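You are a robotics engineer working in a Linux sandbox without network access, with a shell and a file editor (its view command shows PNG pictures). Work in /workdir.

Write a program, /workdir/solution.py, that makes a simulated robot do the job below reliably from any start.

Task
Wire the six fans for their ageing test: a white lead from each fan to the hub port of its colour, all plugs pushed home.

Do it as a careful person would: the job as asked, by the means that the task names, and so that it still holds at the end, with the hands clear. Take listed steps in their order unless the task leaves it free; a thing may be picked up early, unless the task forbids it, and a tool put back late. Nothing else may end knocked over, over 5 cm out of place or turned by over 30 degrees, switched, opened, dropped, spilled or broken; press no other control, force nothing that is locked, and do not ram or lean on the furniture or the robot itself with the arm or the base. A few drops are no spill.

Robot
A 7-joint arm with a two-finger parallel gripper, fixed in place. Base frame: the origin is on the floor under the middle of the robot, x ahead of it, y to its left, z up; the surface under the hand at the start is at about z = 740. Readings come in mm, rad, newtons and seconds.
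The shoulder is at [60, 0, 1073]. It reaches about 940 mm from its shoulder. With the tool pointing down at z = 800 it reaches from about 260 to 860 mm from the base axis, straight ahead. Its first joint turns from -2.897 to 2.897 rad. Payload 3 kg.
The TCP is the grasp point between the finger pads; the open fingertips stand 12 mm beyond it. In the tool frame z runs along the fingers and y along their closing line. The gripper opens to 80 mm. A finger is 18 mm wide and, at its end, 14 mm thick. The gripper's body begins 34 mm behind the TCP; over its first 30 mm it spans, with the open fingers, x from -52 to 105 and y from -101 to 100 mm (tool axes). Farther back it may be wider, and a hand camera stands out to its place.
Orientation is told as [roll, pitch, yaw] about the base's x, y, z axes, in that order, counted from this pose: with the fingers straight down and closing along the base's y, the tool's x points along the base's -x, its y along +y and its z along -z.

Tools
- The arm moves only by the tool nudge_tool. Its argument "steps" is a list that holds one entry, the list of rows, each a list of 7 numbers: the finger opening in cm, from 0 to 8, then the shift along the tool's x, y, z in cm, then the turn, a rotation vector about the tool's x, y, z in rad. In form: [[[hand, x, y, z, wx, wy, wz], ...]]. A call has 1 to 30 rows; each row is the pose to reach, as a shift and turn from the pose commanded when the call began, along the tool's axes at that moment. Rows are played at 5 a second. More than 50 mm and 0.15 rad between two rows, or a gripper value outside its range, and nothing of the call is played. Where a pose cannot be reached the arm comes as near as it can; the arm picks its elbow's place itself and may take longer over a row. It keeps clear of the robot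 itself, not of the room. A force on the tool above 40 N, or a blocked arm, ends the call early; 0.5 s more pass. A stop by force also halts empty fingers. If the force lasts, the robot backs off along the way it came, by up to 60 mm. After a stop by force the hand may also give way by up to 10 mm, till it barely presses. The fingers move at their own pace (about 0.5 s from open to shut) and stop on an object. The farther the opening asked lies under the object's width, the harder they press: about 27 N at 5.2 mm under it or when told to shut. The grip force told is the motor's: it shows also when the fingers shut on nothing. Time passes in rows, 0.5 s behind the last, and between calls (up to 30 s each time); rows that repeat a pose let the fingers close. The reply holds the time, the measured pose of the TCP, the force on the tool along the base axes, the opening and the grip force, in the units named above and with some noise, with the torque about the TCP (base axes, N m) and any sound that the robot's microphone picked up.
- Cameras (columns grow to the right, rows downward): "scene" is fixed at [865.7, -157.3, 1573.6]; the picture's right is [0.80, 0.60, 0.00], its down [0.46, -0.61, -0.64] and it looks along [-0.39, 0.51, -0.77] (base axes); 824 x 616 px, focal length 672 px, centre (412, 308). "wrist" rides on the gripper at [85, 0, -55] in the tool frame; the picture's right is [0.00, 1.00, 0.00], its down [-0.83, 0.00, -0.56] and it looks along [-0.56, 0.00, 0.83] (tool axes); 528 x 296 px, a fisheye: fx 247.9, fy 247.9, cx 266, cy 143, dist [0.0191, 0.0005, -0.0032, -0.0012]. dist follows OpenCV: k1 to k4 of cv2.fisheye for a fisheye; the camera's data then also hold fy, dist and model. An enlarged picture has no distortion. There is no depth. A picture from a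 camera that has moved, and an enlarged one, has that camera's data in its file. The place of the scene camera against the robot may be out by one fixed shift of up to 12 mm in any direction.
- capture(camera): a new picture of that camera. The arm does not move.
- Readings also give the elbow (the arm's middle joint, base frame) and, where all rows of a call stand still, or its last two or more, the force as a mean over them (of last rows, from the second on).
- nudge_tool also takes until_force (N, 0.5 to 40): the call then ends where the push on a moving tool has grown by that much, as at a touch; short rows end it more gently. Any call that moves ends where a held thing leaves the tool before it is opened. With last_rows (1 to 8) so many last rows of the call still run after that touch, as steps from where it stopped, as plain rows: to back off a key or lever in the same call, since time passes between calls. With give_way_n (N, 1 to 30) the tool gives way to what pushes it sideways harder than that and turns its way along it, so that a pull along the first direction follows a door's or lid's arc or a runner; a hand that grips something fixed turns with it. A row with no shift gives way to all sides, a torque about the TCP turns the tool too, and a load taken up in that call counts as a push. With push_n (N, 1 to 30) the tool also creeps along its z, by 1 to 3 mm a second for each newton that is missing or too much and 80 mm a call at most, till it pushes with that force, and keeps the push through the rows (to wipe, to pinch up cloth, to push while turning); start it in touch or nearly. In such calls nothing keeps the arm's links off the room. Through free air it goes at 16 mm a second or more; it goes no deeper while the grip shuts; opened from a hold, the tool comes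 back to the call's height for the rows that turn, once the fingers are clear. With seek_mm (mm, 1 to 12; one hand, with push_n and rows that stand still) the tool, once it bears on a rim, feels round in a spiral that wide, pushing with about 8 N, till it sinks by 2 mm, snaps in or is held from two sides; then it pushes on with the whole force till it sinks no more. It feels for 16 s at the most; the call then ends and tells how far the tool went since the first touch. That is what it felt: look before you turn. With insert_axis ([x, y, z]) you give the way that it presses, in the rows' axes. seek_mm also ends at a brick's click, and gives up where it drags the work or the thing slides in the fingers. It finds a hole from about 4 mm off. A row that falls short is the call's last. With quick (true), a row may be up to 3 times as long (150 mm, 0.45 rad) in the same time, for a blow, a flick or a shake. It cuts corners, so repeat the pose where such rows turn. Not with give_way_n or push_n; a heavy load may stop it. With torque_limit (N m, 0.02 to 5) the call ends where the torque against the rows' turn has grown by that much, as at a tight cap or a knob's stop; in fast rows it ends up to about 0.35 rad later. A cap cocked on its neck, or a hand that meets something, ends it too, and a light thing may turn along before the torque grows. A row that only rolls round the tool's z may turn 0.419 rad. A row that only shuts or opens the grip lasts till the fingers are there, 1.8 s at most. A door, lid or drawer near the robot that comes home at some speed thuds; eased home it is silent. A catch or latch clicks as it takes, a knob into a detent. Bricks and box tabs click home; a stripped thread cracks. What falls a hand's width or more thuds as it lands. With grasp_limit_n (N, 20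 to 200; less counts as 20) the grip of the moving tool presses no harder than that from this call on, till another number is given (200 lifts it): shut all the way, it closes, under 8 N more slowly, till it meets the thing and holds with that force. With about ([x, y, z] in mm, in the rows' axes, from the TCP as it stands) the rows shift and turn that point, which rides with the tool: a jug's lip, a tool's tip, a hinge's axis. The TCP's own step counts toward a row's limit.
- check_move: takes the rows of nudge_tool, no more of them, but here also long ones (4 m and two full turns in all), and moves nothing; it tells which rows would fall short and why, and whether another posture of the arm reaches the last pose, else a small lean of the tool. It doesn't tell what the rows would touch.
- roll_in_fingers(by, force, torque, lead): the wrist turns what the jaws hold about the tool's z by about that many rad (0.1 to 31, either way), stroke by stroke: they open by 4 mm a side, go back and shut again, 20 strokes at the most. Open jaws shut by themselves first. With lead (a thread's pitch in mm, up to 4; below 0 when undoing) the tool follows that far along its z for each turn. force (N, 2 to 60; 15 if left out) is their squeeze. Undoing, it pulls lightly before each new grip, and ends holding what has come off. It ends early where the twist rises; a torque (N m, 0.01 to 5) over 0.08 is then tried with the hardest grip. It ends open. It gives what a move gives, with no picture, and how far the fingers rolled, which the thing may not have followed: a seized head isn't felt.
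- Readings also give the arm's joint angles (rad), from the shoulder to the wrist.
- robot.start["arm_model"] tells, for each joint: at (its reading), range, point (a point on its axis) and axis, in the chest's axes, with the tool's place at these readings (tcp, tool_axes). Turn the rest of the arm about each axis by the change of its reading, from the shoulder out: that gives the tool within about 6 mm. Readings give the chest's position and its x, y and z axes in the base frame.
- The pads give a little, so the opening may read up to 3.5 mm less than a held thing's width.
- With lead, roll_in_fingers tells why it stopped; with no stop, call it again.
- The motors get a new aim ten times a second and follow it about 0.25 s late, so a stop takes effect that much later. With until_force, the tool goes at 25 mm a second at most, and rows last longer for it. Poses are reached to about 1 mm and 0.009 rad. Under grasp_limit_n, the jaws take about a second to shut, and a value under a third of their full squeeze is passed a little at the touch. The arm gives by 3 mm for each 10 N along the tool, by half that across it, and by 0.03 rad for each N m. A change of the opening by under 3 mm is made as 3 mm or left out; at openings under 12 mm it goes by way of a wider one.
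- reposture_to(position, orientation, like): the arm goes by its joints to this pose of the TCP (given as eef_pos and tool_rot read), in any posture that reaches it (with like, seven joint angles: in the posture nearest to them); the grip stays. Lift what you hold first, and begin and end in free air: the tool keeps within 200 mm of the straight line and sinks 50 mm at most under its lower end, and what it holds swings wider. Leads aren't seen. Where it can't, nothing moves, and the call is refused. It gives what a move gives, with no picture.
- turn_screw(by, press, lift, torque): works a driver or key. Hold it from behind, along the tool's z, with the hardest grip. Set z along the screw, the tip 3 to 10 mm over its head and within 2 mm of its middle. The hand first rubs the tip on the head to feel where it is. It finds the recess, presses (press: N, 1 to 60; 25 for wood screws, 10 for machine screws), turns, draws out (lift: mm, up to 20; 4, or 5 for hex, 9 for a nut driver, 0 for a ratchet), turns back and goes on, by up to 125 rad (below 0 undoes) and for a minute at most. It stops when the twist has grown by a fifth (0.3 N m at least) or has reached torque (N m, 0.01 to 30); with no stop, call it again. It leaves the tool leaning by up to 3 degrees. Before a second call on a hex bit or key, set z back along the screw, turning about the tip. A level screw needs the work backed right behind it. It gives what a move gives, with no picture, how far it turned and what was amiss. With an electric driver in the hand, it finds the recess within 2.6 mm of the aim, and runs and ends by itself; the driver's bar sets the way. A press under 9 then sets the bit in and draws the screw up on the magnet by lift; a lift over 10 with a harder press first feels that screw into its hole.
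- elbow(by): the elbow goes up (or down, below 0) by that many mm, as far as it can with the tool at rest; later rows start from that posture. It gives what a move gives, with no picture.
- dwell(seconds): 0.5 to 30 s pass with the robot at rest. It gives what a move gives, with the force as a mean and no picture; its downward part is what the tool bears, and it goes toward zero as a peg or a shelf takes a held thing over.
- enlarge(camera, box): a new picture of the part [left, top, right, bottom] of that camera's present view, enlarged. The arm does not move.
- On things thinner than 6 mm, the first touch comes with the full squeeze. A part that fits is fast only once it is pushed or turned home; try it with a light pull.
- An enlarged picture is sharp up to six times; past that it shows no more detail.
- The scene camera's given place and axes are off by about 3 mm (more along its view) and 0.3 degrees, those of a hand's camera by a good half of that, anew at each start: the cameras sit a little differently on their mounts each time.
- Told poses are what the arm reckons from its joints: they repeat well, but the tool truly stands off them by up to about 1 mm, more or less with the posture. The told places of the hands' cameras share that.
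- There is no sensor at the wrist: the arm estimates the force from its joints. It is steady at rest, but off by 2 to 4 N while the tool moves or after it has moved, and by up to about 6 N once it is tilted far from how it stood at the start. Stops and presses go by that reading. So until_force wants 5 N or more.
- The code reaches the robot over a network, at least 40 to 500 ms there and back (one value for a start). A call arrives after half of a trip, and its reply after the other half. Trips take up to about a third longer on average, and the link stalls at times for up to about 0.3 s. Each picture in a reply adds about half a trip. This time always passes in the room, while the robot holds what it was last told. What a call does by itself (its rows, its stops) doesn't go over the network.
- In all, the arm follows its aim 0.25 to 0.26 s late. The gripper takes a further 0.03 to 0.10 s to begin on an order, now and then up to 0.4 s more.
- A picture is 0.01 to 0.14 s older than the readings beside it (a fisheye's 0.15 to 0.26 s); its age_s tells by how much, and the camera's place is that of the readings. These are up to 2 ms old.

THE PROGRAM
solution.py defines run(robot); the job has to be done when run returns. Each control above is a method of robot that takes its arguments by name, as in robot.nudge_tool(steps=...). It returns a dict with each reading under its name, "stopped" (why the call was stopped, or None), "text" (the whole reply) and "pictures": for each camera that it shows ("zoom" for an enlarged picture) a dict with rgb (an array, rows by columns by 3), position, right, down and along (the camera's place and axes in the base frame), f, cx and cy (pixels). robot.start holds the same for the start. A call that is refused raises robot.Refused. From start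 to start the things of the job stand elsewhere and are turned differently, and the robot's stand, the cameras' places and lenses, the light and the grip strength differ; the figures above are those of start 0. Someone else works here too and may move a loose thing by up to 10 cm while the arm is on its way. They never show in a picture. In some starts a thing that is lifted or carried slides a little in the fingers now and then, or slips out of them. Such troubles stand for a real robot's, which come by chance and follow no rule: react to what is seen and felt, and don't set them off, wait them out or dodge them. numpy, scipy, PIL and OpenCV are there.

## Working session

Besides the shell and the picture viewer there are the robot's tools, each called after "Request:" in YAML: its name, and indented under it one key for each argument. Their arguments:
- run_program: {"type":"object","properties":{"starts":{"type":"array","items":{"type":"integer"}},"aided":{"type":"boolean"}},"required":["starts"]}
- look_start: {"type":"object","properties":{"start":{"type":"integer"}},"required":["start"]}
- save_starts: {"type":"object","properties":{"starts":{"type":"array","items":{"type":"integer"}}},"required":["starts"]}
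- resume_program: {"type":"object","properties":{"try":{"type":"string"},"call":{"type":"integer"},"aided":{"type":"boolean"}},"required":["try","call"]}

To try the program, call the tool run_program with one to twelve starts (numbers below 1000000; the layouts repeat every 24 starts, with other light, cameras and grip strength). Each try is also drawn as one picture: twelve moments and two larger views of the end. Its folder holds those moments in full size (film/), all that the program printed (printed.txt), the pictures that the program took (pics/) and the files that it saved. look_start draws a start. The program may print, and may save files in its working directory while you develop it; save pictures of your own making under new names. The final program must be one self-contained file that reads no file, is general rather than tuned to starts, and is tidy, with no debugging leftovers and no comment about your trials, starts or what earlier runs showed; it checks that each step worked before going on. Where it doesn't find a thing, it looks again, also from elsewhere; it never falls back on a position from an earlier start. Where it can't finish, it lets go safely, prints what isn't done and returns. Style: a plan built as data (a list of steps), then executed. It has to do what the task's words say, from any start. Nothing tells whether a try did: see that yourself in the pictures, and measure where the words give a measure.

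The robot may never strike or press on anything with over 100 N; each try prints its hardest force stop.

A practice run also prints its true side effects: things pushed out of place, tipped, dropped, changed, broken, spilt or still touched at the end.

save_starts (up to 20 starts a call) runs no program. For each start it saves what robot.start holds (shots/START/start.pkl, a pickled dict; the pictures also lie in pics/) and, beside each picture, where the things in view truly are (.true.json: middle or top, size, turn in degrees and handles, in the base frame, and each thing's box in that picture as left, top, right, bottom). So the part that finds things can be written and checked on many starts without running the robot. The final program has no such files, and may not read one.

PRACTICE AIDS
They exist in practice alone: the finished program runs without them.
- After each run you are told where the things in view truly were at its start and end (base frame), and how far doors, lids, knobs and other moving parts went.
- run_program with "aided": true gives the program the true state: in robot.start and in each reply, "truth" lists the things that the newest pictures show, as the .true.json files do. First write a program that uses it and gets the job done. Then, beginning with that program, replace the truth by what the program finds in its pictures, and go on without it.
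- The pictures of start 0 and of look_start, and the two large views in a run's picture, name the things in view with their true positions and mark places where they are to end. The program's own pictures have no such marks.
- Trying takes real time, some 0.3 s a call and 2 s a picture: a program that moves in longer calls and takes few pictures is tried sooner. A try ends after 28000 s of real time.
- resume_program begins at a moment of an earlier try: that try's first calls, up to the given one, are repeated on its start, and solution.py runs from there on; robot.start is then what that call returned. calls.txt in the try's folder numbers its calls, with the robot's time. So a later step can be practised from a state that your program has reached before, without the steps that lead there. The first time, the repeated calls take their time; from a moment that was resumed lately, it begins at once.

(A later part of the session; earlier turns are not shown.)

```bash
cd /workdir && cat src/f_bench.py
```

```text
# ---------------------------------------------------------------- keeping track of the leads

ORDERS = np.array(list(itertools.permutations(range(LEADS))))


def totals(costs):
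    """The summed cost of each way in ORDERS to pair the rows with the columns."""
    return costs[np.arange(LEADS), ORDERS].sum(1)


def ranks(orders):
    """Where these orders stand in ORDERS."""
    digits = LEADS ** np.arange(LEADS)[::-1]
    return np.searchsorted(ORDERS @ digits, orders @ digits)


class Lead:
    """Two plugs, the cable's course from each of them, and how sure it is that they belong together."""

    def __init__(self, top, plugs, courses, certainty):
        self.plugs, self.courses, self.certainty = plugs, {}, certainty
        self.loose = not any(plug.socket for plug in plugs.values())
        traced = np.array_equal(courses[FLAT], courses[ROUND][::-1])
        for kind, course in courses.items():
            rise = np.interp(STRIDE * np.arange(len(course)), (0, 40, 150), (40, 34, 0))[:, None]
            rise = rise * bool(plugs[kind].socket) + rise[::-1] * bool(traced and plugs[OTHER_END[kind]].socket)
            self.courses[kind] = top.on_table(top.project(course), CABLE_RADIUS + rise)
        flat, round_ = (plugs[kind].pose(lattice(np.arange(17, -20, -STRIDE), (0,), (0,))) for kind in (FLAT, ROUND))
        rest = self.courses[ROUND][:0 if traced else None]
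        self.path = np.vstack([flat, self.courses[FLAT], rest[::-1], round_[::-1]])

    def beyond(self, kind, length):
        """The lead's path from this far behind the tip of one plug on."""
        return self.path[::1 if kind == FLAT else -1][int(length / STRIDE):]


def displacement(plug, other):
    ends = [[TIP_END, 0, 0], [BOOT_END, 0, 0]]
    return norm(plug.pose(ends) - other.pose(ends)).mean()


class Bench:
    """Where the plugs are and which two belong to one lead, from all the looks so far."""

    def __init__(self, arm, rig):
        self.arm, self.rig = arm, rig
        self.plugs = {FLAT: [], ROUND: []}
        self.doubt = np.zeros(len(ORDERS))
        self.leads, self.home, self.top = [], set(), None
        self.viewpoints = itertools.cycle([(-220, 0, 500), (-240, 70, 490), (-230, -70, 490)])

    @property
    def seated(self):
        return {plug.socket: plug for plugs in self.plugs.values() for plug in plugs if plug.socket}

    def replace(self, old, new):
        """Note the new state of a plug, which may have been hidden so far."""
        plugs = self.plugs[old.kind]
        index = next((index for index, plug in enumerate(plugs) if plug is old), len(plugs))
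        plugs[index:index + 1] = [new]
        return new

    def loose_plugs(self, top):
        seated = [top.project(plug.pose([-5, 0, 0])) for plug in self.seated.values()]

        def on_open_table(place):
            x, y, _ = self.rig.pose.inverse(place)
            return (x > -TABLE_DEPTH and abs(y) < SURVEY_HALF_WIDTH - 40
                    and all(norm(top.project(place) - pixel) * top.scale > 15 for pixel in seated))

        return find_plugs(top, on_open_table)

    def survey(self):
        """Look over the whole table, find the plugs and follow their cables."""
        rig = self.rig.pose
        self.arm.travel(camera_pose(rig(next(self.viewpoints)), rig.yaw, 0.3))
        views = [self.arm.look(rig(lattice((x - 120, x + 120), (y - 150, y + 150), (0,))))
                 for x in (-310, -75) for y in (-435, -145, 145, 435)]
        self.top = TopView(views, rig, (-440, -SURVEY_HALF_WIDTH), (90, SURVEY_HALF_WIDTH), 0.5)
        seen = list(self.seated.values()) + self.loose_plugs(self.top)
        plugs = {kind: [plug for plug in seen if plug.kind == kind][:LEADS] for kind in (FLAT, ROUND)}
        costs, paths = np.full((LEADS, LEADS), UNTRACED), {}
        for row, plug in enumerate(plugs[FLAT]):
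            for column, (cost, path) in follow_cable(self.top, plug, plugs[ROUND]).items():
                if column is not None and cost < UNTRACED:
                    costs[row, column], paths[row, column] = cost, path
        self.plugs, self.doubt = plugs, totals(costs) + self.earlier_doubt(plugs)
        self.leads = list(self.paired(paths))

    def earlier_doubt(self, plugs):
        """What spoke against each pairing of these plugs before, given that plugs seldom move far."""
        identities = []
        for kind in (FLAT, ROUND):
            costs = np.full((LEADS, LEADS), 45.0)
            costs[len(plugs[kind]):, len(self.plugs[kind]):] = 0
            for (row, plug), (column, old) in itertools.product(enumerate(plugs[kind]), enumerate(self.plugs[kind])):
                costs[row, column] = 15 * np.log1p(displacement(plug, old) / 2) + 500 * (plug.socket is not old.socket)
            total = totals(costs)
            identities.append([(total[index], ORDERS[index]) for index in np.argsort(total)[:16]])
        doubt = np.min([flat_cost + round_cost + self.doubt[ranks(rounds[ORDERS][:, np.argsort(flats)])]
                        for (flat_cost, flats), (round_cost, rounds) in itertools.product(*identities)], 0)
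        return np.minimum(doubt - doubt.min(), 15 * SURE)

    def paired(self, paths):
        """The leads; a plug that is hidden is put where its cable is last seen."""
        for pair in enumerate(ORDERS[self.doubt.argmin()]):
            plugs = {kind: self.plugs[kind][index] for kind, index in zip((FLAT, ROUND), pair)
                     if index < len(self.plugs[kind])}
            if pair in paths:
                courses = {FLAT: paths[pair], ROUND: paths[pair][::-1]}
            else:
                courses = {kind: follow_cable(self.top, plug, [])[None][1] for kind, plug in plugs.items()}
            if len(plugs) == 1:
                (kind, path), = courses.items()
                if len(path) > 20:
                    end = Pose(path[-1], turn(direction(path[-1] - path[-4]))) @ Pose([-BOOT_END, 0, 0])
                    plugs[OTHER_END[kind]], courses[OTHER_END[kind]] = Plug(OTHER_END[kind], end, 0.0), path[::-1]
            if len(plugs) == 2:
                otherwise = self.doubt[ORDERS[:, pair[0]] != pair[1]]
                yield Lead(self.top, plugs, courses, otherwise.min() - self.doubt.min())

    def strands(self, lead, kind, length):
        """The paths of all leads, but for this much of one lead's end."""
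        return [other.beyond(kind, length * (other is lead)) for other in self.leads]

    def check_seat(self, socket):
        """See whether the socket's plug is straight and as deep in as it was pushed, only stuck in, or gone."""
        plug, seat = self.seated[socket], socket.pose @ Pose([-BODY_HALF, 0, 0])
        self.arm.travel(camera_pose(socket.pose([-85, 0, 125]), seat.yaw, CAMERA_LEAN))
        view = self.arm.look(seat(lattice((-32, 18), (-20, 20), (-6, 6))))
        seen = refind_plug(view, socket.kind, seat, lattice(range(-9, 4), range(-2, 3), *[(0,)] * 4),
                           (3, 1, 0.3, 0.02, 0.03, 0.1))
        least = seat.inverse(plug.pose.p)[0] - 0.7 if socket in self.home else -2.5
        if seen.match > 0.6 and seat.inverse(seen.pose.p)[0] > least and abs((seat.inverse @ seen.pose).yaw) < 0.07:
            if socket not in self.home:
                self.replace(plug, seen._replace(socket=socket))
            self.home.add(socket)
        else:
            self.home.discard(socket)
            self.replace(plug, seen._replace(socket=socket if seen.match > 0.6 else None))
        return socket in self.home

    def inspect(self):
        """Look at every plug that has been put in; tells whether all are still home."""
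        sockets = sorted(self.seated, key=lambda socket: self.rig.pose.inverse(socket.pose.p)[1])
        return all([self.check_seat(socket) for socket in sockets])

    def recognise(self, top, plug):
        """The plug as this top view shows it, or None."""
        others = [other for other in self.plugs[plug.kind] if other is not plug]
        for seen in self.loose_plugs(top):
            nearest = min([30.0] + [displacement(seen, other) for other in others])
            if seen.kind == plug.kind and displacement(seen, plug) < nearest:
                return seen
        return None

    def look_down_on(self, place):
        rig = self.rig.pose
        self.arm.travel(camera_pose(place + rig.R @ [-15, 0, 180], rig.yaw, CAMERA_LEAN - 0.05))
        view = self.arm.look(place + lattice((-55, 55), (-55, 55), (0,)) @ rig.R.T)
        middle = rig.inverse(place)[:2]
        return TopView([view], rig, middle - 55, middle + 55, 0.25)

    def obstacles(self):
        """Blocks that stand for the rig and the plugs in it: low and high corners in the rig's frame."""
        blocks = [(0, 90, 0, HUB_HALF_WIDTH, HUB_HEIGHT), (14, 200, 0, RIG_HALF_WIDTH, 5),
                  (60, 200, 0, RIG_HALF_WIDTH, 75)]
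        for circuit in self.rig.circuits:
            y = self.rig.pose.inverse(circuit[ROUND].pose.p)[1]
            blocks += [(0, 100, y, 20, 56), (20, 100, y, 32, 66)]
        for socket in self.seated:
            y = self.rig.pose.inverse(socket.pose.p)[1]
            blocks += [(-2 * BODY_HALF, 0, y, 8, SOCKET_HEIGHT + 5),
                       (BOOT_END - BODY_HALF, 0, y, 4, SOCKET_HEIGHT + 2)]
        return (np.array([(front, y - half, 0) for front, _, y, half, _ in blocks]),
                np.array([(back, y + half, height) for _, back, y, half, height in blocks]))
```

```bash
cd /workdir && cat src/g_grip.py src/i_plan.py src/z_debug.py
```

```text
# ---------------------------------------------------------------- choosing a grip

Grip = namedtuple("Grip", "tool opening held")
Shift = namedtuple("Shift", "cost behind grip end result")

HAND = np.vstack([lattice((-19, 0, 19), np.arange(-100, 101, 10), (-34,)),
                  lattice((-23, 23), np.arange(-100, 101, 20), (-60,)),
                  lattice((-52, -41, -30), (-16, 0, 16), (-44,)),
                  lattice((75, 92, 110), (-15, 0, 15), (-49,))])


def clearance(bench, tool, opening):
    """The gap between the gripper and the nearest part of the rig."""
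    finger = np.vstack([lattice((-FINGER_HALF, FINGER_HALF), (0, FINGER_THICK), (FINGER_TIP, -6)),
                        lattice((-10.5, 10.5), (0, 13, 27), (-23,))]) + [0, opening / 2, 0]
    points = (bench.rig.pose.inverse @ tool)(np.vstack([HAND, finger, finger * [1, -1, 1]]))[:, None]
    low, high = bench.obstacles()
    return norm(points - np.clip(points, low, high)).min()


def clutter_round(top, parts, thickness=1.5):
    """Points on the white things that the top view shows beside these convex parts, if they are that thick."""
    own = np.zeros(top.white.shape, np.uint8)
    for part in parts:
        cv2.fillConvexPoly(own, cv2.convexHull(top.project(part).round().astype(np.int32)), 1)
    beside = cv2.distanceTransform(1 - own, cv2.DIST_L2, 3) * top.scale > 1.0
    disc = cv2.getStructuringElement(cv2.MORPH_ELLIPSE, (int(thickness / top.scale) | 1,) * 2)
    clutter = cv2.morphologyEx(((top.white > 0.5) & beside).astype(np.uint8), cv2.MORPH_OPEN, disc)
    return top.on_table(3 * np.argwhere(clutter[::3, ::3])[:, ::-1])


def fingers_free(points, spot, opening, margin=1.0):
    """Whether the open fingers can come down and shut at this pose with none of the points in their way."""
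    x, y, _ = abs(spot.inverse(points)).T
    return not np.any((x < FINGER_HALF + margin) & (y < opening / 2 + FINGER_THICK + margin))


def raised_strands(bench, lead, kind):
    """Points of the other cables where they come out of a socket or climb over this plug."""
    plug, raised = lead.plugs[kind], []
    for path in bench.strands(lead, kind, 80):
        x, y, _ = abs(plug.pose.inverse(path)).T
        over = ndimage.binary_dilation((x < BODY_HALF) & (y < PLUG_WIDTH[kind] / 2 - 1), iterations=7)
        raised.append(path[over | (path[:, 2] > bench.rig.pose.p[2] + 8)])
    return np.vstack(raised)


def tool_over(spot, tilt, floor):
    """The tool that leans back by tilt, with its axis through the spot and its fingertips down to floor."""
    axes = turn(spot.yaw, -tilt) @ TOOL_DOWN
    height = floor + FINGER_TIP * np.cos(tilt) + FINGER_HALF * abs(np.sin(tilt))
    return Pose(spot.p + axes[:, 2] * (height - spot.p[2]) / axes[2, 2], axes)


def seat_for(socket, held):
    """The pose that a plug held like this has when it is home, rolled if the arm needs it; or None."""
    for roll in (0, 0.08, -0.08, 0.16, -0.16, 0.24, -0.24, 0.3, -0.3) if socket.kind == ROUND else (0,):
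        seat = socket.pose @ Pose([-BODY_HALF, 0, 0], turn(roll=roll))
        if stretch(seat @ held.inverse) < ARM_REACH - 6:
            return seat
    return None


def plug_parts(plug):
    return [plug.pose(part) for part in (BODY[plug.kind], TIP[plug.kind], BOOT, CABLE_STUB)]


def plug_grips(bench, top, lead, kind):
    """The grips that have room on a lying plug and will do for pushing it home, best first."""
    plug, raised = lead.plugs[kind], raised_strands(bench, lead, kind)
    x, y, _ = plug.pose.inverse(np.vstack(bench.strands(lead, kind, 80))).T
    if plug.pose.R[2, 2] < 0.7 or np.any((x > 0) & (x < TIP_END - 2) & (abs(y) < 3)):
        return
    clutter = clutter_round(top, plug_parts(plug))
    options = lattice((0.1, 0.2, 0.3, 0.38), (0, 0.17, -0.17, 0.34, -0.34), (0, 3, -3), (6, 3), (0, 3, -3))
    costs = abs(options - [0, 0, 0, 6, 0]) @ [10, 14, 0.4, 0.3, 0.5]
    for tilt, skew, along, play, aside in options[np.argsort(costs)]:
        opening = PLUG_WIDTH[kind] + 2 * (play + FINGER_HALF * abs(skew))
        spot = Pose(plug.pose([along - 3, 0, 0]), turn(plug.pose.yaw + skew)) @ Pose([0, aside, 0])
        if play - abs(aside) >= 3 and fingers_free(clutter, spot, opening) and fingers_free(raised, spot, opening):
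            tool = tool_over(spot, tilt, bench.rig.pose.p[2] + 0.5)
            if within_reach(tool) and clearance(bench, tool, opening) > 3:
                yield Grip(tool, opening, tool.inverse @ spot @ Pose([3 - along, 0, 0]))


def any_grip(bench, spot, opening, height):
    """A grip at the spot, either way round, with the fingertips at this height over the table; or None."""
    tools = [tool_over(spot @ Pose(R=turn(facing)), tilt, bench.rig.pose.p[2] + height)
             for tilt in (0.0, 0.15, 0.3) for facing in (0, np.pi)]
    return next((Grip(tool, opening, tool.inverse @ spot) for tool in tools
                 if within_reach(tool) and clearance(bench, tool, opening) > 4), None)


def holds(bench, top, lead, kind):
    """Grips by which a plug can be drawn clear: (cost, how far behind the plug's middle, grip).

    On the plug itself, if the top view shows it, the fingertips stay above cables that lie beside it.
    """
    plug, course, raised = lead.plugs[kind], lead.courses[kind], raised_strands(bench, lead, kind)
    if top and plug.pose.R[2, 2] > 0.7:
        plugs, found = clutter_round(top, plug_parts(plug), thickness=9.5), []
        near_sockets = raised[raised[:, 2] > bench.rig.pose.p[2] + 22]
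        for along, skew in lattice((0, -6, 6, -12, 12), (0, 0.3, -0.3)):
            spot = Pose(plug.pose([along, 0, 0]), turn(plug.pose.yaw + skew))
            opening = PLUG_WIDTH[kind] + 2 * (3 + FINGER_HALF * abs(skew))
            grip = any_grip(bench, spot, opening, 3.3)
            if grip and fingers_free(plugs, spot, opening) and fingers_free(near_sockets, spot, opening, 3):
                found.append((abs(along) / 12 + 2 * abs(skew) + 8 * (not fingers_free(raised, spot, opening, 3)), 0, grip))
        yield from sorted(found, key=lambda hold: hold[0])[:1]
    others = np.vstack(bench.strands(lead, kind, 2 * CABLE_LENGTH) + [lead.plugs[OTHER_END[kind]].pose.p])
    for index in range(3, len(course) - 15, 3):
        spot = Pose(course[index], turn(direction(course[index - 2] - course[index + 2])))
        around = np.vstack([others, course[:max(index - 8, 0)], course[index + 8:]])
        x, _, z = bench.rig.pose.inverse(spot.p)
        if x > 10 - TABLE_DEPTH and z < 10 and fingers_free(around, spot, CABLE_OPENING, 4):
            grip = any_grip(bench, spot, CABLE_OPENING, -0.5)
            if grip:
                yield 1.5 + index / 8, STRIDE * index - BOOT_END, grip


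def centred_on_cable(top, grip):
    """The grip, moved sideways onto the cable that the top view shows there; None if there is none."""
    spot = grip.tool @ grip.held
    offsets = np.arange(-8, 8.1, 0.5)
    places = top.project(spot(lattice((-5, 0, 5), offsets, (0,)))).reshape(3, -1, 2) * top.scale
    angles = np.full(places.shape[:2], direction(places[2, 0] - places[0, 0]))
    costs = unlike_cable(top, places, angles).mean(0) + 0.03 * abs(offsets)
    if costs.min() > 1.0:
        return None
    return grip._replace(tool=grip.tool.shifted(offsets[costs.argmin()] * spot.R[:, 1]))


def awkwardness(rig, strands, pose):
    """How badly a plug would lie at this pose among these strands for being taken up again."""
    x, y, _ = rig.inverse(pose.p)
    room = cdist(pose([[-3, -18, 0], [-3, 18, 0], [12, 0, 0]])[:, :2], strands[:, :2]).min(initial=99)
    outside = max(x + 70, 0) + max(-x - 240, 0) + max(abs(y) - 440, 0)
    tool = Pose(pose.p, turn(pose.yaw, -0.2) @ TOOL_DOWN)
    return (np.interp(room, (0, 12, 22, 45), (16, 12, 3, 0)) + outside / 6 + 15 * (not within_reach(tool))
            + 0.5 * wrap(pose.yaw - rig.yaw) ** 2)


def shifts(bench, top, lead, kind):
    """For each hold the best way to move it so that the plug comes to lie clear.

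    A plug that is held near by goes with the hand; one that is held far off trails after it.
    """
    plug, other_end = lead.plugs[kind].pose, lead.plugs[OTHER_END[kind]].pose.p
    strands = np.vstack(bench.strands(lead, kind, 200))
    tall = np.vstack([raised_strands(bench, lead, kind)]
                     + [other.pose.p for each in bench.leads for other in each.plugs.values() if other.pose is not plug])
    for cost, behind, grip in holds(bench, top, lead, kind):
        spot, stiff, options = grip.tool @ grip.held, np.exp(-(behind / 70) ** 2), []
        slack = max(norm(spot.p - other_end), 0.7 * (CABLE_LENGTH - behind))
        for swerve, length, twist in lattice(np.radians(range(-150, 181, 30)), (30, 45, 60, 80, 110),
                                             (0, 0.8, -0.8) if stiff > 0.5 else (0,)):
            end = spot @ Pose(turn(swerve) @ [-length, 0, 0], turn(twist))
            trailed = plug.p + (end.p - plug.p) * max(1 - behind / (norm(end.p - plug.p) + 1e-6), 0)
            result = Pose(stiff * (end @ spot.inverse)(plug.p) + (1 - stiff) * trailed, turn(plug.yaw + stiff * twist))
            brushing = np.interp(cdist(np.linspace(spot.p, end.p, 5)[1:, :2], tall[:, :2]).min(), (8, 32), (8, 0))
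            strain = max(norm(end.p - other_end) - slack, 0) / 3 + 8 * (1 - stiff) * max(-np.cos(swerve), 0)
            options.append(Shift(cost + awkwardness(bench.rig.pose, strands, result) + (length / 55) ** 2
                                 + abs(twist) + brushing + strain, behind, grip, end, result))
        for shift in sorted(options, key=lambda shift: shift.cost):
            tool = shift.end @ grip.held.inverse
            if within_reach(tool) and clearance(bench, tool, grip.opening) > 6:
                yield shift
                break

# ---------------------------------------------------------------- the plan

FIRST_STEPS = [Step(Worker.let_go), Step(Worker.survey)]
LAST_STEPS = [Step(Worker.inspect), Step(Worker.stand_back)]


def hanging_cable(rig, first, second):
    """About where the cable will lie between two plugs that are at these places and face the rig."""
    back, share = -rig.R[:, 0], np.linspace(0, 1, 60)[:, None]
    blend = np.array([1, 5, 10, 10, 5, 1]) * share ** np.arange(6) * (1 - share) ** np.arange(5, -1, -1)
    across = first + np.outer([0, 0, 0.4, 0.6, 1, 1], second - first)
    for depth in range(0, 400, 10):
        cable = blend @ (across + np.outer([25, 75, depth, depth, 75, 25], back))
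        if norm(np.diff(cable, axis=0)).sum() > CABLE_LENGTH - 20:
            break
    return cable


def hindrance(cable, *plugs):
    """How much a cable that runs like this is in the way of taking these plugs."""
    return sum(np.clip(1.6 - norm((cable - plug.pose.p)[:, :2]).min() / 28, 0, 1) for plug in plugs)


def overhang(socket, *plugs):
    """How much a plug in this socket keeps the hand from these plugs on the table beneath it."""
    x, y, _ = socket.pose.inverse([plug.pose.p for plug in plugs]).T
    return np.sum(np.interp(x, (-150, -90), (0, 1)) * np.interp(abs(y), (30, 55), (1, 0)))


def effort(bench, lead, circuit, first):
    """What it takes to wire this lead into this circuit, beginning with this kind of plug."""
    rig, second = bench.rig.pose, OTHER_END[first]
    (plug, other_plug), (socket, other_socket) = ([part[kind].pose.p for kind in (first, second)]
                                                  for part in (lead.plugs, circuit))
    sides = np.array([plug - other_plug, socket - other_plug, socket - other_socket]) @ rig.R[:, 1] > 0
    travel = (norm(socket - plug) ** 2 + norm(other_socket - other_plug) ** 2) / 100 ** 2
    dragging = max(norm(socket - other_plug) - 380, 0) / 20
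    in_own_way = hindrance(hanging_cable(rig, socket, other_plug)[:25], lead.plugs[second])
    return (0.6 * travel + dragging + np.diff(sides) @ [10, 5] + 8 * in_own_way
            + 25 * overhang(circuit[first], lead.plugs[second]))


def share_out(bench, leads, circuits):
    """(lead, circuit, first plug) in the order in which the leads hook and cover each other least."""
    courses = [hanging_cable(bench.rig.pose, circuit[FLAT].pose.p, circuit[ROUND].pose.p) for circuit in circuits]
    efforts = [[min((effort(bench, lead, circuit, first), first) for first in (FLAT, ROUND))
                for circuit in circuits] for lead in leads]
    pinned = [any(cdist(lead.path, other.path).min() < 5 for other in bench.leads if not other.loose)
              for lead in leads]
    covers = [[8 * hindrance(course, *lead.plugs.values()) + 3 * (cdist(course[:, :2], lead.path[:, :2]).min() < 10)
               + 25 * sum(overhang(socket, *lead.plugs.values()) for socket in circuit.values())
               for lead in leads] for circuit, course in zip(circuits, courses)]
    waits = [[0 if other is lead else 10 * hindrance(other.path, *lead.plugs.values())
              + 30 * times_beneath(bench.top, lead.path, other.path) for other in leads] for lead in leads]

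    @functools.lru_cache(maxsize=None)
    def best(loose, unwired):
        choices = []
        for lead, circuit in itertools.product(loose, unwired):
            cost, order = best(loose - {lead}, unwired - {circuit})
            cost += efforts[lead][circuit][0] * (1 + pinned[lead])
            cost += sum(covers[circuit][other] + waits[lead][other] for other in loose - {lead})
            choices.append((cost, [(lead, circuit)] + order))
        return min(choices, default=(0.0, []))

    _, order = best(frozenset(range(len(leads))), frozenset(range(len(circuits))))
    return [(leads[lead], circuits[circuit], efforts[lead][circuit][1]) for lead, circuit in order]


def plugging(lead, circuit, kind):
    actions = Worker.take, Worker.carry, Worker.push_home, Worker.let_go, Worker.check_seat
    return [Step(action, circuit, kind, lead.plugs[kind]) for action in actions]


def make_plan(bench):
    """The steps that are still to do: undo what is crossed over, finish what is begun, wire the rest."""
    circuit_of = {socket: circuit for circuit in bench.rig.circuits for socket in circuit.values()}
    jobs, plan = [], []
    for lead in bench.leads:
        sockets = [plug.socket for plug in lead.plugs.values() if plug.socket]
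        if sockets and circuit_of[sockets[0]] is circuit_of[sockets[-1]]:
            circuit, other = circuit_of[sockets[0]], OTHER_END[sockets[0].kind]
            if circuit[other] in sockets or circuit[other] not in bench.seated:
                jobs.append((lead, circuit, sockets[0].kind))
                continue
        if sockets and lead.certainty > 2 * SURE and lead.plugs[ROUND].socket:
            return [Step(Worker.unplug, plug=lead.plugs[ROUND]), Step(Worker.let_go)]
    unwired = [circuit for circuit in bench.rig.circuits if not set(circuit.values()) & set(bench.seated)]
    for lead, circuit, first in jobs + share_out(bench, [lead for lead in bench.leads if lead.loose], unwired):
        for kind, look in ((first, Worker.survey), (OTHER_END[first], Worker.review)):
            if circuit[kind] not in bench.home:
                plan += plugging(lead, circuit, kind) + [Step(look)]
    return plan[:-1] or LAST_STEPS


def unfinished(bench):
    """The colours of the fans that are not wired to their port with both plugs home."""
    wired = [{plug.socket for plug in lead.plugs.values()} & bench.home for lead in bench.leads]
    return [circuit[ROUND].colour for circuit in bench.rig.circuits if set(circuit.values()) not in wired]


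def carry_out(worker, plan):
    """Do the steps; tells whether all have worked."""
    try:
        for step in plan:
            step.action(worker, step)
    except Trouble as trouble:
        print(f"Planning anew: {trouble}.")
        return False
    return True


def run(robot):
    arm = Arm(robot)
    try:
        bench = Bench(arm, find_rig(arm))
    except Trouble as trouble:
        print(f"Not done: no fan is wired, as {trouble}.")
        return
    arm.table = bench.rig.pose.p[2]
    worker = Worker(arm, bench)
    for _ in range(MOST_PLANS):
        if carry_out(worker, FIRST_STEPS):
            plan = make_plan(bench)
            if carry_out(worker, plan) and plan is LAST_STEPS and not unfinished(bench):
                print("All six fans are wired.")
                return
    carry_out(worker, FIRST_STEPS + LAST_STEPS)
    print(f"Not done: these fans are not surely wired: {', '.join(unfinished(bench))}.")


# ---- development logging
import pickle, time, traceback, re
_run = run; _print = print
REAL_LIMIT = 2000
def run(robot):
    log = open('log.txt', 'w'); t0 = time.time(); S = dict(ctx='rig', n=0, arm=None, bench=None, step=None); events = []; short = []
    def say(*a):
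        print('%4d %5.0f' % (time.time() - t0, S['arm'].reply['time_s'] if S['arm'] else 0), *a, file=log, flush=True)
    np.set_printoptions(linewidth=200, suppress=True, precision=1)
    def loc(pose):
        r = S['bench'].rig.pose.inverse @ pose
        return '%s %s' % (r.p.round(1), np.degrees(Rotation.from_matrix(r.R).as_euler('xyz')).round(1))
    calls = [0]
    class Proxy:
        def __getattr__(self, k):
            v = getattr(robot, k)
            if k in ('start', 'Refused'): return v
            def f(**kw):
                calls[0] += 1
                r = v(**kw)
                if r.get('truth'): S['truth'] = r['truth']
                return r
            return f
    def hook(cls, name, before=None, after=None):
        f = getattr(cls, name)
        def g(self, *a, **k):
            if before: before(self, *a, **k)
            try: r = f(self, *a, **k)
            except Trouble as e:
                if not getattr(e, 'told', 0): say('TROUBLE', name, e); e.told = 1
                raise
            if after: after(self, r, *a, **k)
            return r
        setattr(cls, name, g)
    def ainit(self, r, *a): S['arm'] = self
    hook(Arm, '__init__', after=ainit)
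    def binit(self, r, arm, rig):
        S['bench'] = self
        say('rig', rig.pose.p, round(np.degrees(rig.pose.yaw), 2), 'cam', arm.camera_error, 'shoulder', rig.pose.inverse(SHOULDER))
        for c in rig.circuits: say(c[FLAT].colour, rig.pose.inverse(c[FLAT].pose.p), rig.pose.inverse(c[ROUND].pose.p))
        events.append(dict(ev='rig', pose=(rig.pose.p, rig.pose.R), circ=[{k: (s.colour, s.pose.p) for k, s in c.items()} for c in rig.circuits]))
    hook(Bench, '__init__', after=binit)
    def looked(self, v, pts):
        w = S.get('worker'); so = S.get('socket')
        events.append(dict(ev='look', ctx=S['ctx'], n=S['n'], call=calls[0], png=cv2.imencode('.png', v.rgb)[1], position=v.eye.p, right=v.eye.R[:, 0], down=v.eye.R[:, 1], along=v.eye.R[:, 2], f=v.f, cx=v.centre[0], cy=v.centre[1],
                           tool=(self.pose.p, self.pose.R), w=self.width, held=(w.held.p, w.held.R) if w and w.held else None, truth=S.pop('truth', None),
                           socket=(so.kind, so.colour, so.pose.p) if so else None))
    hook(Arm, 'look', after=looked)
    def played(self, ok, poses, **o):
        r = self.reply; extra = [l for l in r['text'].split('\n') if l.startswith(('heard', 'the tool went', 'stopped'))]
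        if S['bench'] and (o or extra or self.opening == 0):
            w = S.get('worker'); R = S['bench'].rig.pose
            what = ('plug ' + loc(self.pose @ w.held)) if w and w.held else 'tcp ' + loc(self.pose @ Pose(R=TOOL_DOWN))
            say('   c%d' % calls[0], ','.join(o)[:11], what, 'miss', (self.pose.p - poses[-1].p) @ R.R, 'F', np.array(r['ft_force']) @ R.R, 'w', self.width, r['grasp_force'], ' | '.join(e.replace('the force on the tool changed by as much as was asked', 'TOUCH').split('; the comm')[0][:90] for e in extra))
    hook(Arm, 'play', after=played)
    def surveyed(self, r, *a):
        top = self.top; im = np.repeat(np.clip(top.white * 200, 0, 255).astype(np.uint8)[..., None], 3, 2)
        cols = [(255, 60, 60), (60, 255, 60), (80, 140, 255), (255, 255, 0), (255, 0, 255), (0, 255, 255)]
        for lead, col in zip(sorted(self.leads, key=lambda l: l.plugs[FLAT].pose.p @ self.rig.pose.R[:, 1]), cols):
            if len(lead.path): cv2.polylines(im, [top.project(lead.path).astype(np.int32)], False, col, 3)
            for p in lead.plugs.values(): cv2.circle(im, tuple(int(c) for c in top.project(p.pose.p)), 12, col, -1)
        im = cv2.resize(np.ascontiguousarray(np.rot90(im)), None, fx=.5, fy=.5, interpolation=cv2.INTER_AREA)
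        cv2.putText(im, str(S['n']), (20, 510), 0, 1.5, (255, 255, 0), 2)
        cv2.imwrite('survey%02d.png' % S['n'], im[..., ::-1])
        say('survey', S['n'], [len(v) for v in self.plugs.values()], 'sure', [round(l.certainty) for l in self.leads], 'len', [4 * len(l.courses[FLAT]) for l in self.leads])
        events.append(dict(ev='survey', n=S['n'], plugs=[(p.kind, p.pose.p, p.pose.R, p.match, bool(p.socket)) for v in self.plugs.values() for p in v]))
    def presurvey(self, *a): S['ctx'] = 'survey'; S['n'] += 1
    hook(Bench, 'survey', presurvey, surveyed)
    for name in [n for n in vars(Worker) if n not in ('__init__', 'survey', 'lead_for', 'bring', 'at_height', 'shut_on', 'tries_at', 'seat', 'before', 'check_hold') and callable(getattr(Worker, n))]:
        def before(self, *a, name=name, **k):
            S['ctx'] = name; S['worker'] = self
            if a and isinstance(a[0], Step) and a[0].circuit: S['socket'] = a[0].circuit[a[0].kind]
            if time.time() - t0 > REAL_LIMIT: raise TimeoutError
            so = S.get('socket'); say(name, *((so.kind, so.colour) if name == 'take' else ()))
        hook(Worker, name, before)
    hook(Worker, 'shut_on', lambda self, grip, width, **k: say('  grip', loc(grip.tool @ Pose(R=TOOL_DOWN)), 'open %.1f' % grip.opening, 'stretch %.0f' % stretch(grip.tool)))
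    def prehold(self): S['held0'] = self.held; S['ctx'] = 'push_home'
    hook(Worker, 'check_hold', prehold, lambda self, r: self.held is S['held0'] or say('SLID', (S['held0'].inverse @ self.held).p[2].round(1), np.degrees(np.arcsin((S['held0'].inverse @ self.held).R[2, 0])).round(1)))
    _shifts = shifts
    def shifts2(bench, top, lead, kind):
        o = sorted(_shifts(bench, top, lead, kind), key=lambda s: s.cost); q = lambda p: bench.rig.pose.inverse(p.p)[:2].round().astype(int)
        say('SHIFTS', len(o), 'plug', q(lead.plugs[kind].pose), *['| %.0f b%d %s' % (s.cost, s.behind, q(s.result)) for s in o[:3]]); return o
    globals()['shifts'] = shifts2
    def preseat(self, so): S['socket'] = so; S['ctx'] = 'check_seat'
    hook(Bench, 'check_seat', preseat, lambda self, r, so: r or say('NOT HOME', so.kind, so.colour, so in self.seated))
    _plan = make_plan
    def plan2(bench):
        plan = _plan(bench)
        say('PLAN', [(s.circuit[FLAT].colour[:3], s.kind[0], round(bench.rig.pose.inverse(s.plug.pose.p)[1])) for s in plan if s.action is Worker.take]); return plan
    globals()['make_plan'] = plan2
    globals()['say'] = say; globals()['loc'] = loc
    notes = []; globals()['print'] = lambda *a, **k: _print(*a, **k) if k else notes.append(' '.join(map(str, a)).replace('Planning anew: ', '').replace('the plug first had to be drawn clear.', 'S'))
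    try: _run(Proxy())
    except Exception: print(traceback.format_exc()[-900:]); say(traceback.format_exc())
    pickle.dump(events, open('data.pkl', 'wb'))
    _print(*notes, 'real %.0f s, %d calls' % (time.time() - t0, calls[0]))
```

```bash
cd /workdir && cat src/h_steps.py
```

```text
# ---------------------------------------------------------------- the steps

Step = namedtuple("Step", "action circuit kind plug", defaults=[None] * 3)


class Worker:
    """Does the single steps; each raises Trouble unless it has worked."""

    def __init__(self, arm, bench):
        self.arm, self.bench, self.rig = arm, bench, bench.rig.pose
        self.lead = self.plug = self.held = None
        self.tried = []

    def tries_at(self, place):
        """How often something has been tried at this place."""
        return sum(norm(place - earlier) < 10 for earlier in self.tried)

    def survey(self, step):
        """Look over the table, but first at the sockets if a plug was heard to come out."""
        if self.arm.heard("pop"):
            self.inspect(step)
        self.bench.survey()

    def review(self, step):
        """Make sure that the leads that are still to do lie as they did."""
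        before = [plug for lead in self.bench.leads if lead.loose for plug in lead.plugs.values()]
        self.survey(step)
        if any(all(displacement(plug, now) > 15 for now in self.bench.plugs[plug.kind]) for plug in before):
            raise Trouble("other leads have shifted")

    def inspect(self, step):
        if not self.bench.inspect():
            raise Trouble("a plug is not home")

    def lead_for(self, step):
        """The lead that is in the circuit's other socket, or else the one that the plan has chosen."""
        other = OTHER_END[step.kind]
        for look in range(4):
            if look:
                self.survey(step)
            leads = [lead for lead in self.bench.leads if lead.plugs[other].socket is step.circuit[other]]
            if not leads or leads[0].certainty > SURE:
                break
        if step.circuit[other] not in self.bench.seated:
            leads = [lead for lead in self.bench.leads if displacement(lead.plugs[step.kind], step.plug) < 20]
        if not leads:
            raise Trouble("the lead is not where it was")
        return leads[0]

    def take(self, step):
        """Grip the plug that is meant for the step's socket; one that lies badly is drawn clear instead."""
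        bench, kind = self.bench, step.kind
        self.lead = lead = self.lead_for(step)
        plug = lead.plugs[kind]
        if plug.socket:
            return self.draw_out(plug)
        top, tries = bench.look_down_on(plug.pose.p), self.tries_at(plug.pose.p)
        seen = bench.recognise(top, plug)
        if seen:
            lead.plugs[kind] = bench.replace(plug, seen)
            grips = (grip for grip in plug_grips(bench, top, lead, kind) if seat_for(step.circuit[kind], grip.held))
            grip = next(grips, None)
            if grip and tries < 2:
                self.shut_on(grip, PLUG_WIDTH[kind])
                self.plug = seen
                return
        elif plug.match and not tries:
            self.tried.append(plug.pose.p)
            raise Trouble("the plug is not seen where it was")
        self.draw_clear(top if seen else None, lead, kind)
        raise Trouble("the plug first had to be drawn clear")

    def shut_on(self, grip, width, excess=1.2):
        arm = self.arm
        self.tried.append(grip.tool(grip.held.p))
        arm.opening = grip.opening
        arm.travel(grip.tool.shifted(22 * UP))
        if not (arm.move(grip.tool.shifted(3 * UP), speed=20, until_force=8)
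                and arm.move(grip.tool, speed=4, until_force=8)):
            if arm.pose.p[2] > grip.tool.p[2] + 3:
                raise Trouble("the fingers came down on something")
            arm.move(arm.pose.shifted(0.4 * UP))
        arm.grip(0.0)
        if not width - 2.7 < arm.width < width + excess:
            raise Trouble(f"the fingers shut to {arm.width:.1f} mm on what should be {width} mm wide")
        self.held = grip.held

    def draw_out(self, plug):
        """Take a plug out of the socket that it sticks in."""
        spot = Pose(plug.pose([-3, 0, 0]), self.rig.R)
        held = tool_over(spot, 0.3, spot.p[2] - 6).inverse @ spot @ Pose([3, 0, 0])
        stuck = Pose(plug.pose.p, (seat_for(plug.socket, held) or spot).R)
        self.shut_on(Grip(stuck @ held.inverse, PLUG_WIDTH[plug.kind] + 7, held), PLUG_WIDTH[plug.kind])
        self.bring(stuck @ Pose([-TIP_LENGTH - STAND_OFF, 0, 0]), speed=15)
        self.arm.heard("pop")
        self.bench.home.discard(plug.socket)
        self.plug = self.bench.replace(plug, plug._replace(socket=None))

    def unplug(self, step):
        self.lead = next(lead for lead in self.bench.leads if lead.plugs[ROUND] is step.plug)
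        self.draw_out(step.plug)

    def draw_clear(self, top, lead, kind):
        """Draw a plug a short way, to a place where the fingers have room for it."""
        options = sorted(shifts(self.bench, top, lead, kind),
                         key=lambda shift: shift.cost + 6 * self.tries_at(shift.grip.tool(shift.grip.held.p)))
        for _, behind, grip, end, result in options[:4]:
            spot = grip.tool @ grip.held
            if behind:
                grip = centred_on_cable(self.bench.look_down_on(spot.p), grip)
            if grip:
                self.shut_on(grip, 2 * CABLE_RADIUS if behind else PLUG_WIDTH[kind], excess=5)
                self.bring(spot.shifted(7 * UP), end.shifted(7 * UP), end.shifted(2 * UP), speed=50)
                self.bench.replace(lead.plugs[kind], lead.plugs[kind]._replace(pose=result))
                return
            self.tried.append(spot.p)
        raise Trouble("the fingers have no room at the plug or along its cable")

    def bring(self, *poses, **options):
        """Move what is held through these poses."""
        self.arm.reach(*(pose @ self.held.inverse for pose in poses), **options)

    def at_height(self, pose, height):
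        return pose.shifted((self.rig.p[2] + height - pose.p[2]) * UP)

    def carry(self, step):
        """Bring the plug, over those that are in already, to a little before and above its socket."""
        now = self.arm.aim @ self.held
        drawn_back = now.shifted(-max(self.rig.inverse(now.p)[0] + 65, 0) * self.rig.R[:, 0])
        start, end = self.at_height(drawn_back, CARRY_HEIGHT), self.before(step.circuit[step.kind])
        middle = halfway(start @ self.held.inverse, end @ self.held.inverse) @ self.held
        self.bring(now.shifted(12 * UP), drawn_back.shifted(18 * UP), start, middle, end, speed=120)

    def seat(self, socket):
        seat = seat_for(socket, self.held)
        if not seat:
            raise Trouble("the socket is out of reach with the plug held like this")
        return seat

    def before(self, socket):
        """Where a plug waits for its socket, with only the table behind it in the wrist's picture."""
        return self.at_height(self.seat(socket) @ Pose([-60, 0, 0]), CARRY_HEIGHT)

    def check_hold(self):
        """See how the plug sits between the pads, in case it has slid or tipped."""
        guess = self.arm.aim @ self.held
        view = self.arm.look(guess(lattice((-30, 40), (-18, 18), (-9, 9))))
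        guess = self.plug._replace(pose=self.arm.pose @ self.held)
        seen = refind_plug(view, guess.kind, guess.pose, lattice((0,), (0,), range(-8, 9), (0,), np.arange(-5, 6) * 0.08, (0,)),
                           (0.1, 0.5, 3, 0.01, 0.2, 0.02), end_outline)
        if seen.match > 0.6 and displacement(seen, guess) > 1.3:
            slide = guess.pose.inverse @ seen.pose
            self.held = self.held @ Pose([0, 0, slide.p[2]], turn(pitch=-np.arcsin(slide.R[2, 0])))

    def push_home(self, step):
        """Push the plug into its socket till it snaps in; if it balks, feel for the hole."""
        arm, socket = self.arm, step.circuit[step.kind]
        arm.heard("snap")
        for higher, seek in ((0, 0), (2, 0), (-2, 0), (0, 4)):
            self.check_hold()
            seat = self.seat(socket)
            aim = seat.shifted(higher * UP)
            self.bring(aim @ Pose([-TIP_LENGTH - STAND_OFF, 0, 0]), speed=80)
            if arm.move(aim @ Pose([-TIP_LENGTH - 1, 0, 0]) @ self.held.inverse, speed=20, until_force=8):
                arm.move(aim @ Pose([7, 0, 0]) @ self.held.inverse, speed=6, until_force=8 if seek else 25)
            if seek:
                arm.play([arm.aim] * 10, push_n=25, seek_mm=seek, insert_axis=(seat.R[:, 0] @ arm.aim.R).tolist())
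            if arm.heard("snap"):
                arm.play([arm.pose])
                self.bench.replace(self.plug, Plug(socket.kind, seat, 1.0, socket))
                self.plug = None
                return
            self.bring(aim @ Pose([-TIP_LENGTH - STAND_OFF, 0, 0]), self.before(socket), speed=40)
        raise Trouble("the plug did not snap in")

    def lay_down(self):
        """Put the held plug on a free part of the table."""
        now = self.arm.aim @ self.held
        strands = np.vstack(self.bench.strands(self.lead, self.plug.kind, 300))
        places = lattice(range(-240, -80, 20), self.rig.inverse(now.p)[1] + np.arange(-160, 161, 20), (8,))
        spot = min((self.rig @ Pose(place) for place in places),
                   key=lambda pose: awkwardness(self.rig, strands, pose) + norm(pose.p - now.p) / 60)
        poses = self.at_height(now @ Pose([-20, 0, 0]), CARRY_HEIGHT), self.at_height(spot, CARRY_HEIGHT)
        if self.arm.move(*(pose @ self.held.inverse for pose in poses), speed=80):
            self.arm.move(spot @ self.held.inverse, speed=20, until_force=8)

    def let_go(self, step):
        """Lay down a plug that is still held, open the fingers and lift them off."""
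        arm = self.arm
        if self.plug:
            if arm.width > 1:
                self.lay_down()
            self.bench.replace(self.plug, self.plug._replace(pose=arm.pose @ self.held))
        self.plug = self.held = None
        if arm.opening == 0:
            arm.grip(max(arm.width + 8, CABLE_OPENING))
            arm.move(arm.aim.shifted(45 * UP), speed=100)

    def check_seat(self, step):
        if not self.bench.check_seat(step.circuit[step.kind]):
            raise Trouble("the plug is not home")


    def stand_back(self, step):
        self.arm.travel(camera_pose(self.rig([-250, 0, 400]), self.rig.yaw, CAMERA_LEAN))
```

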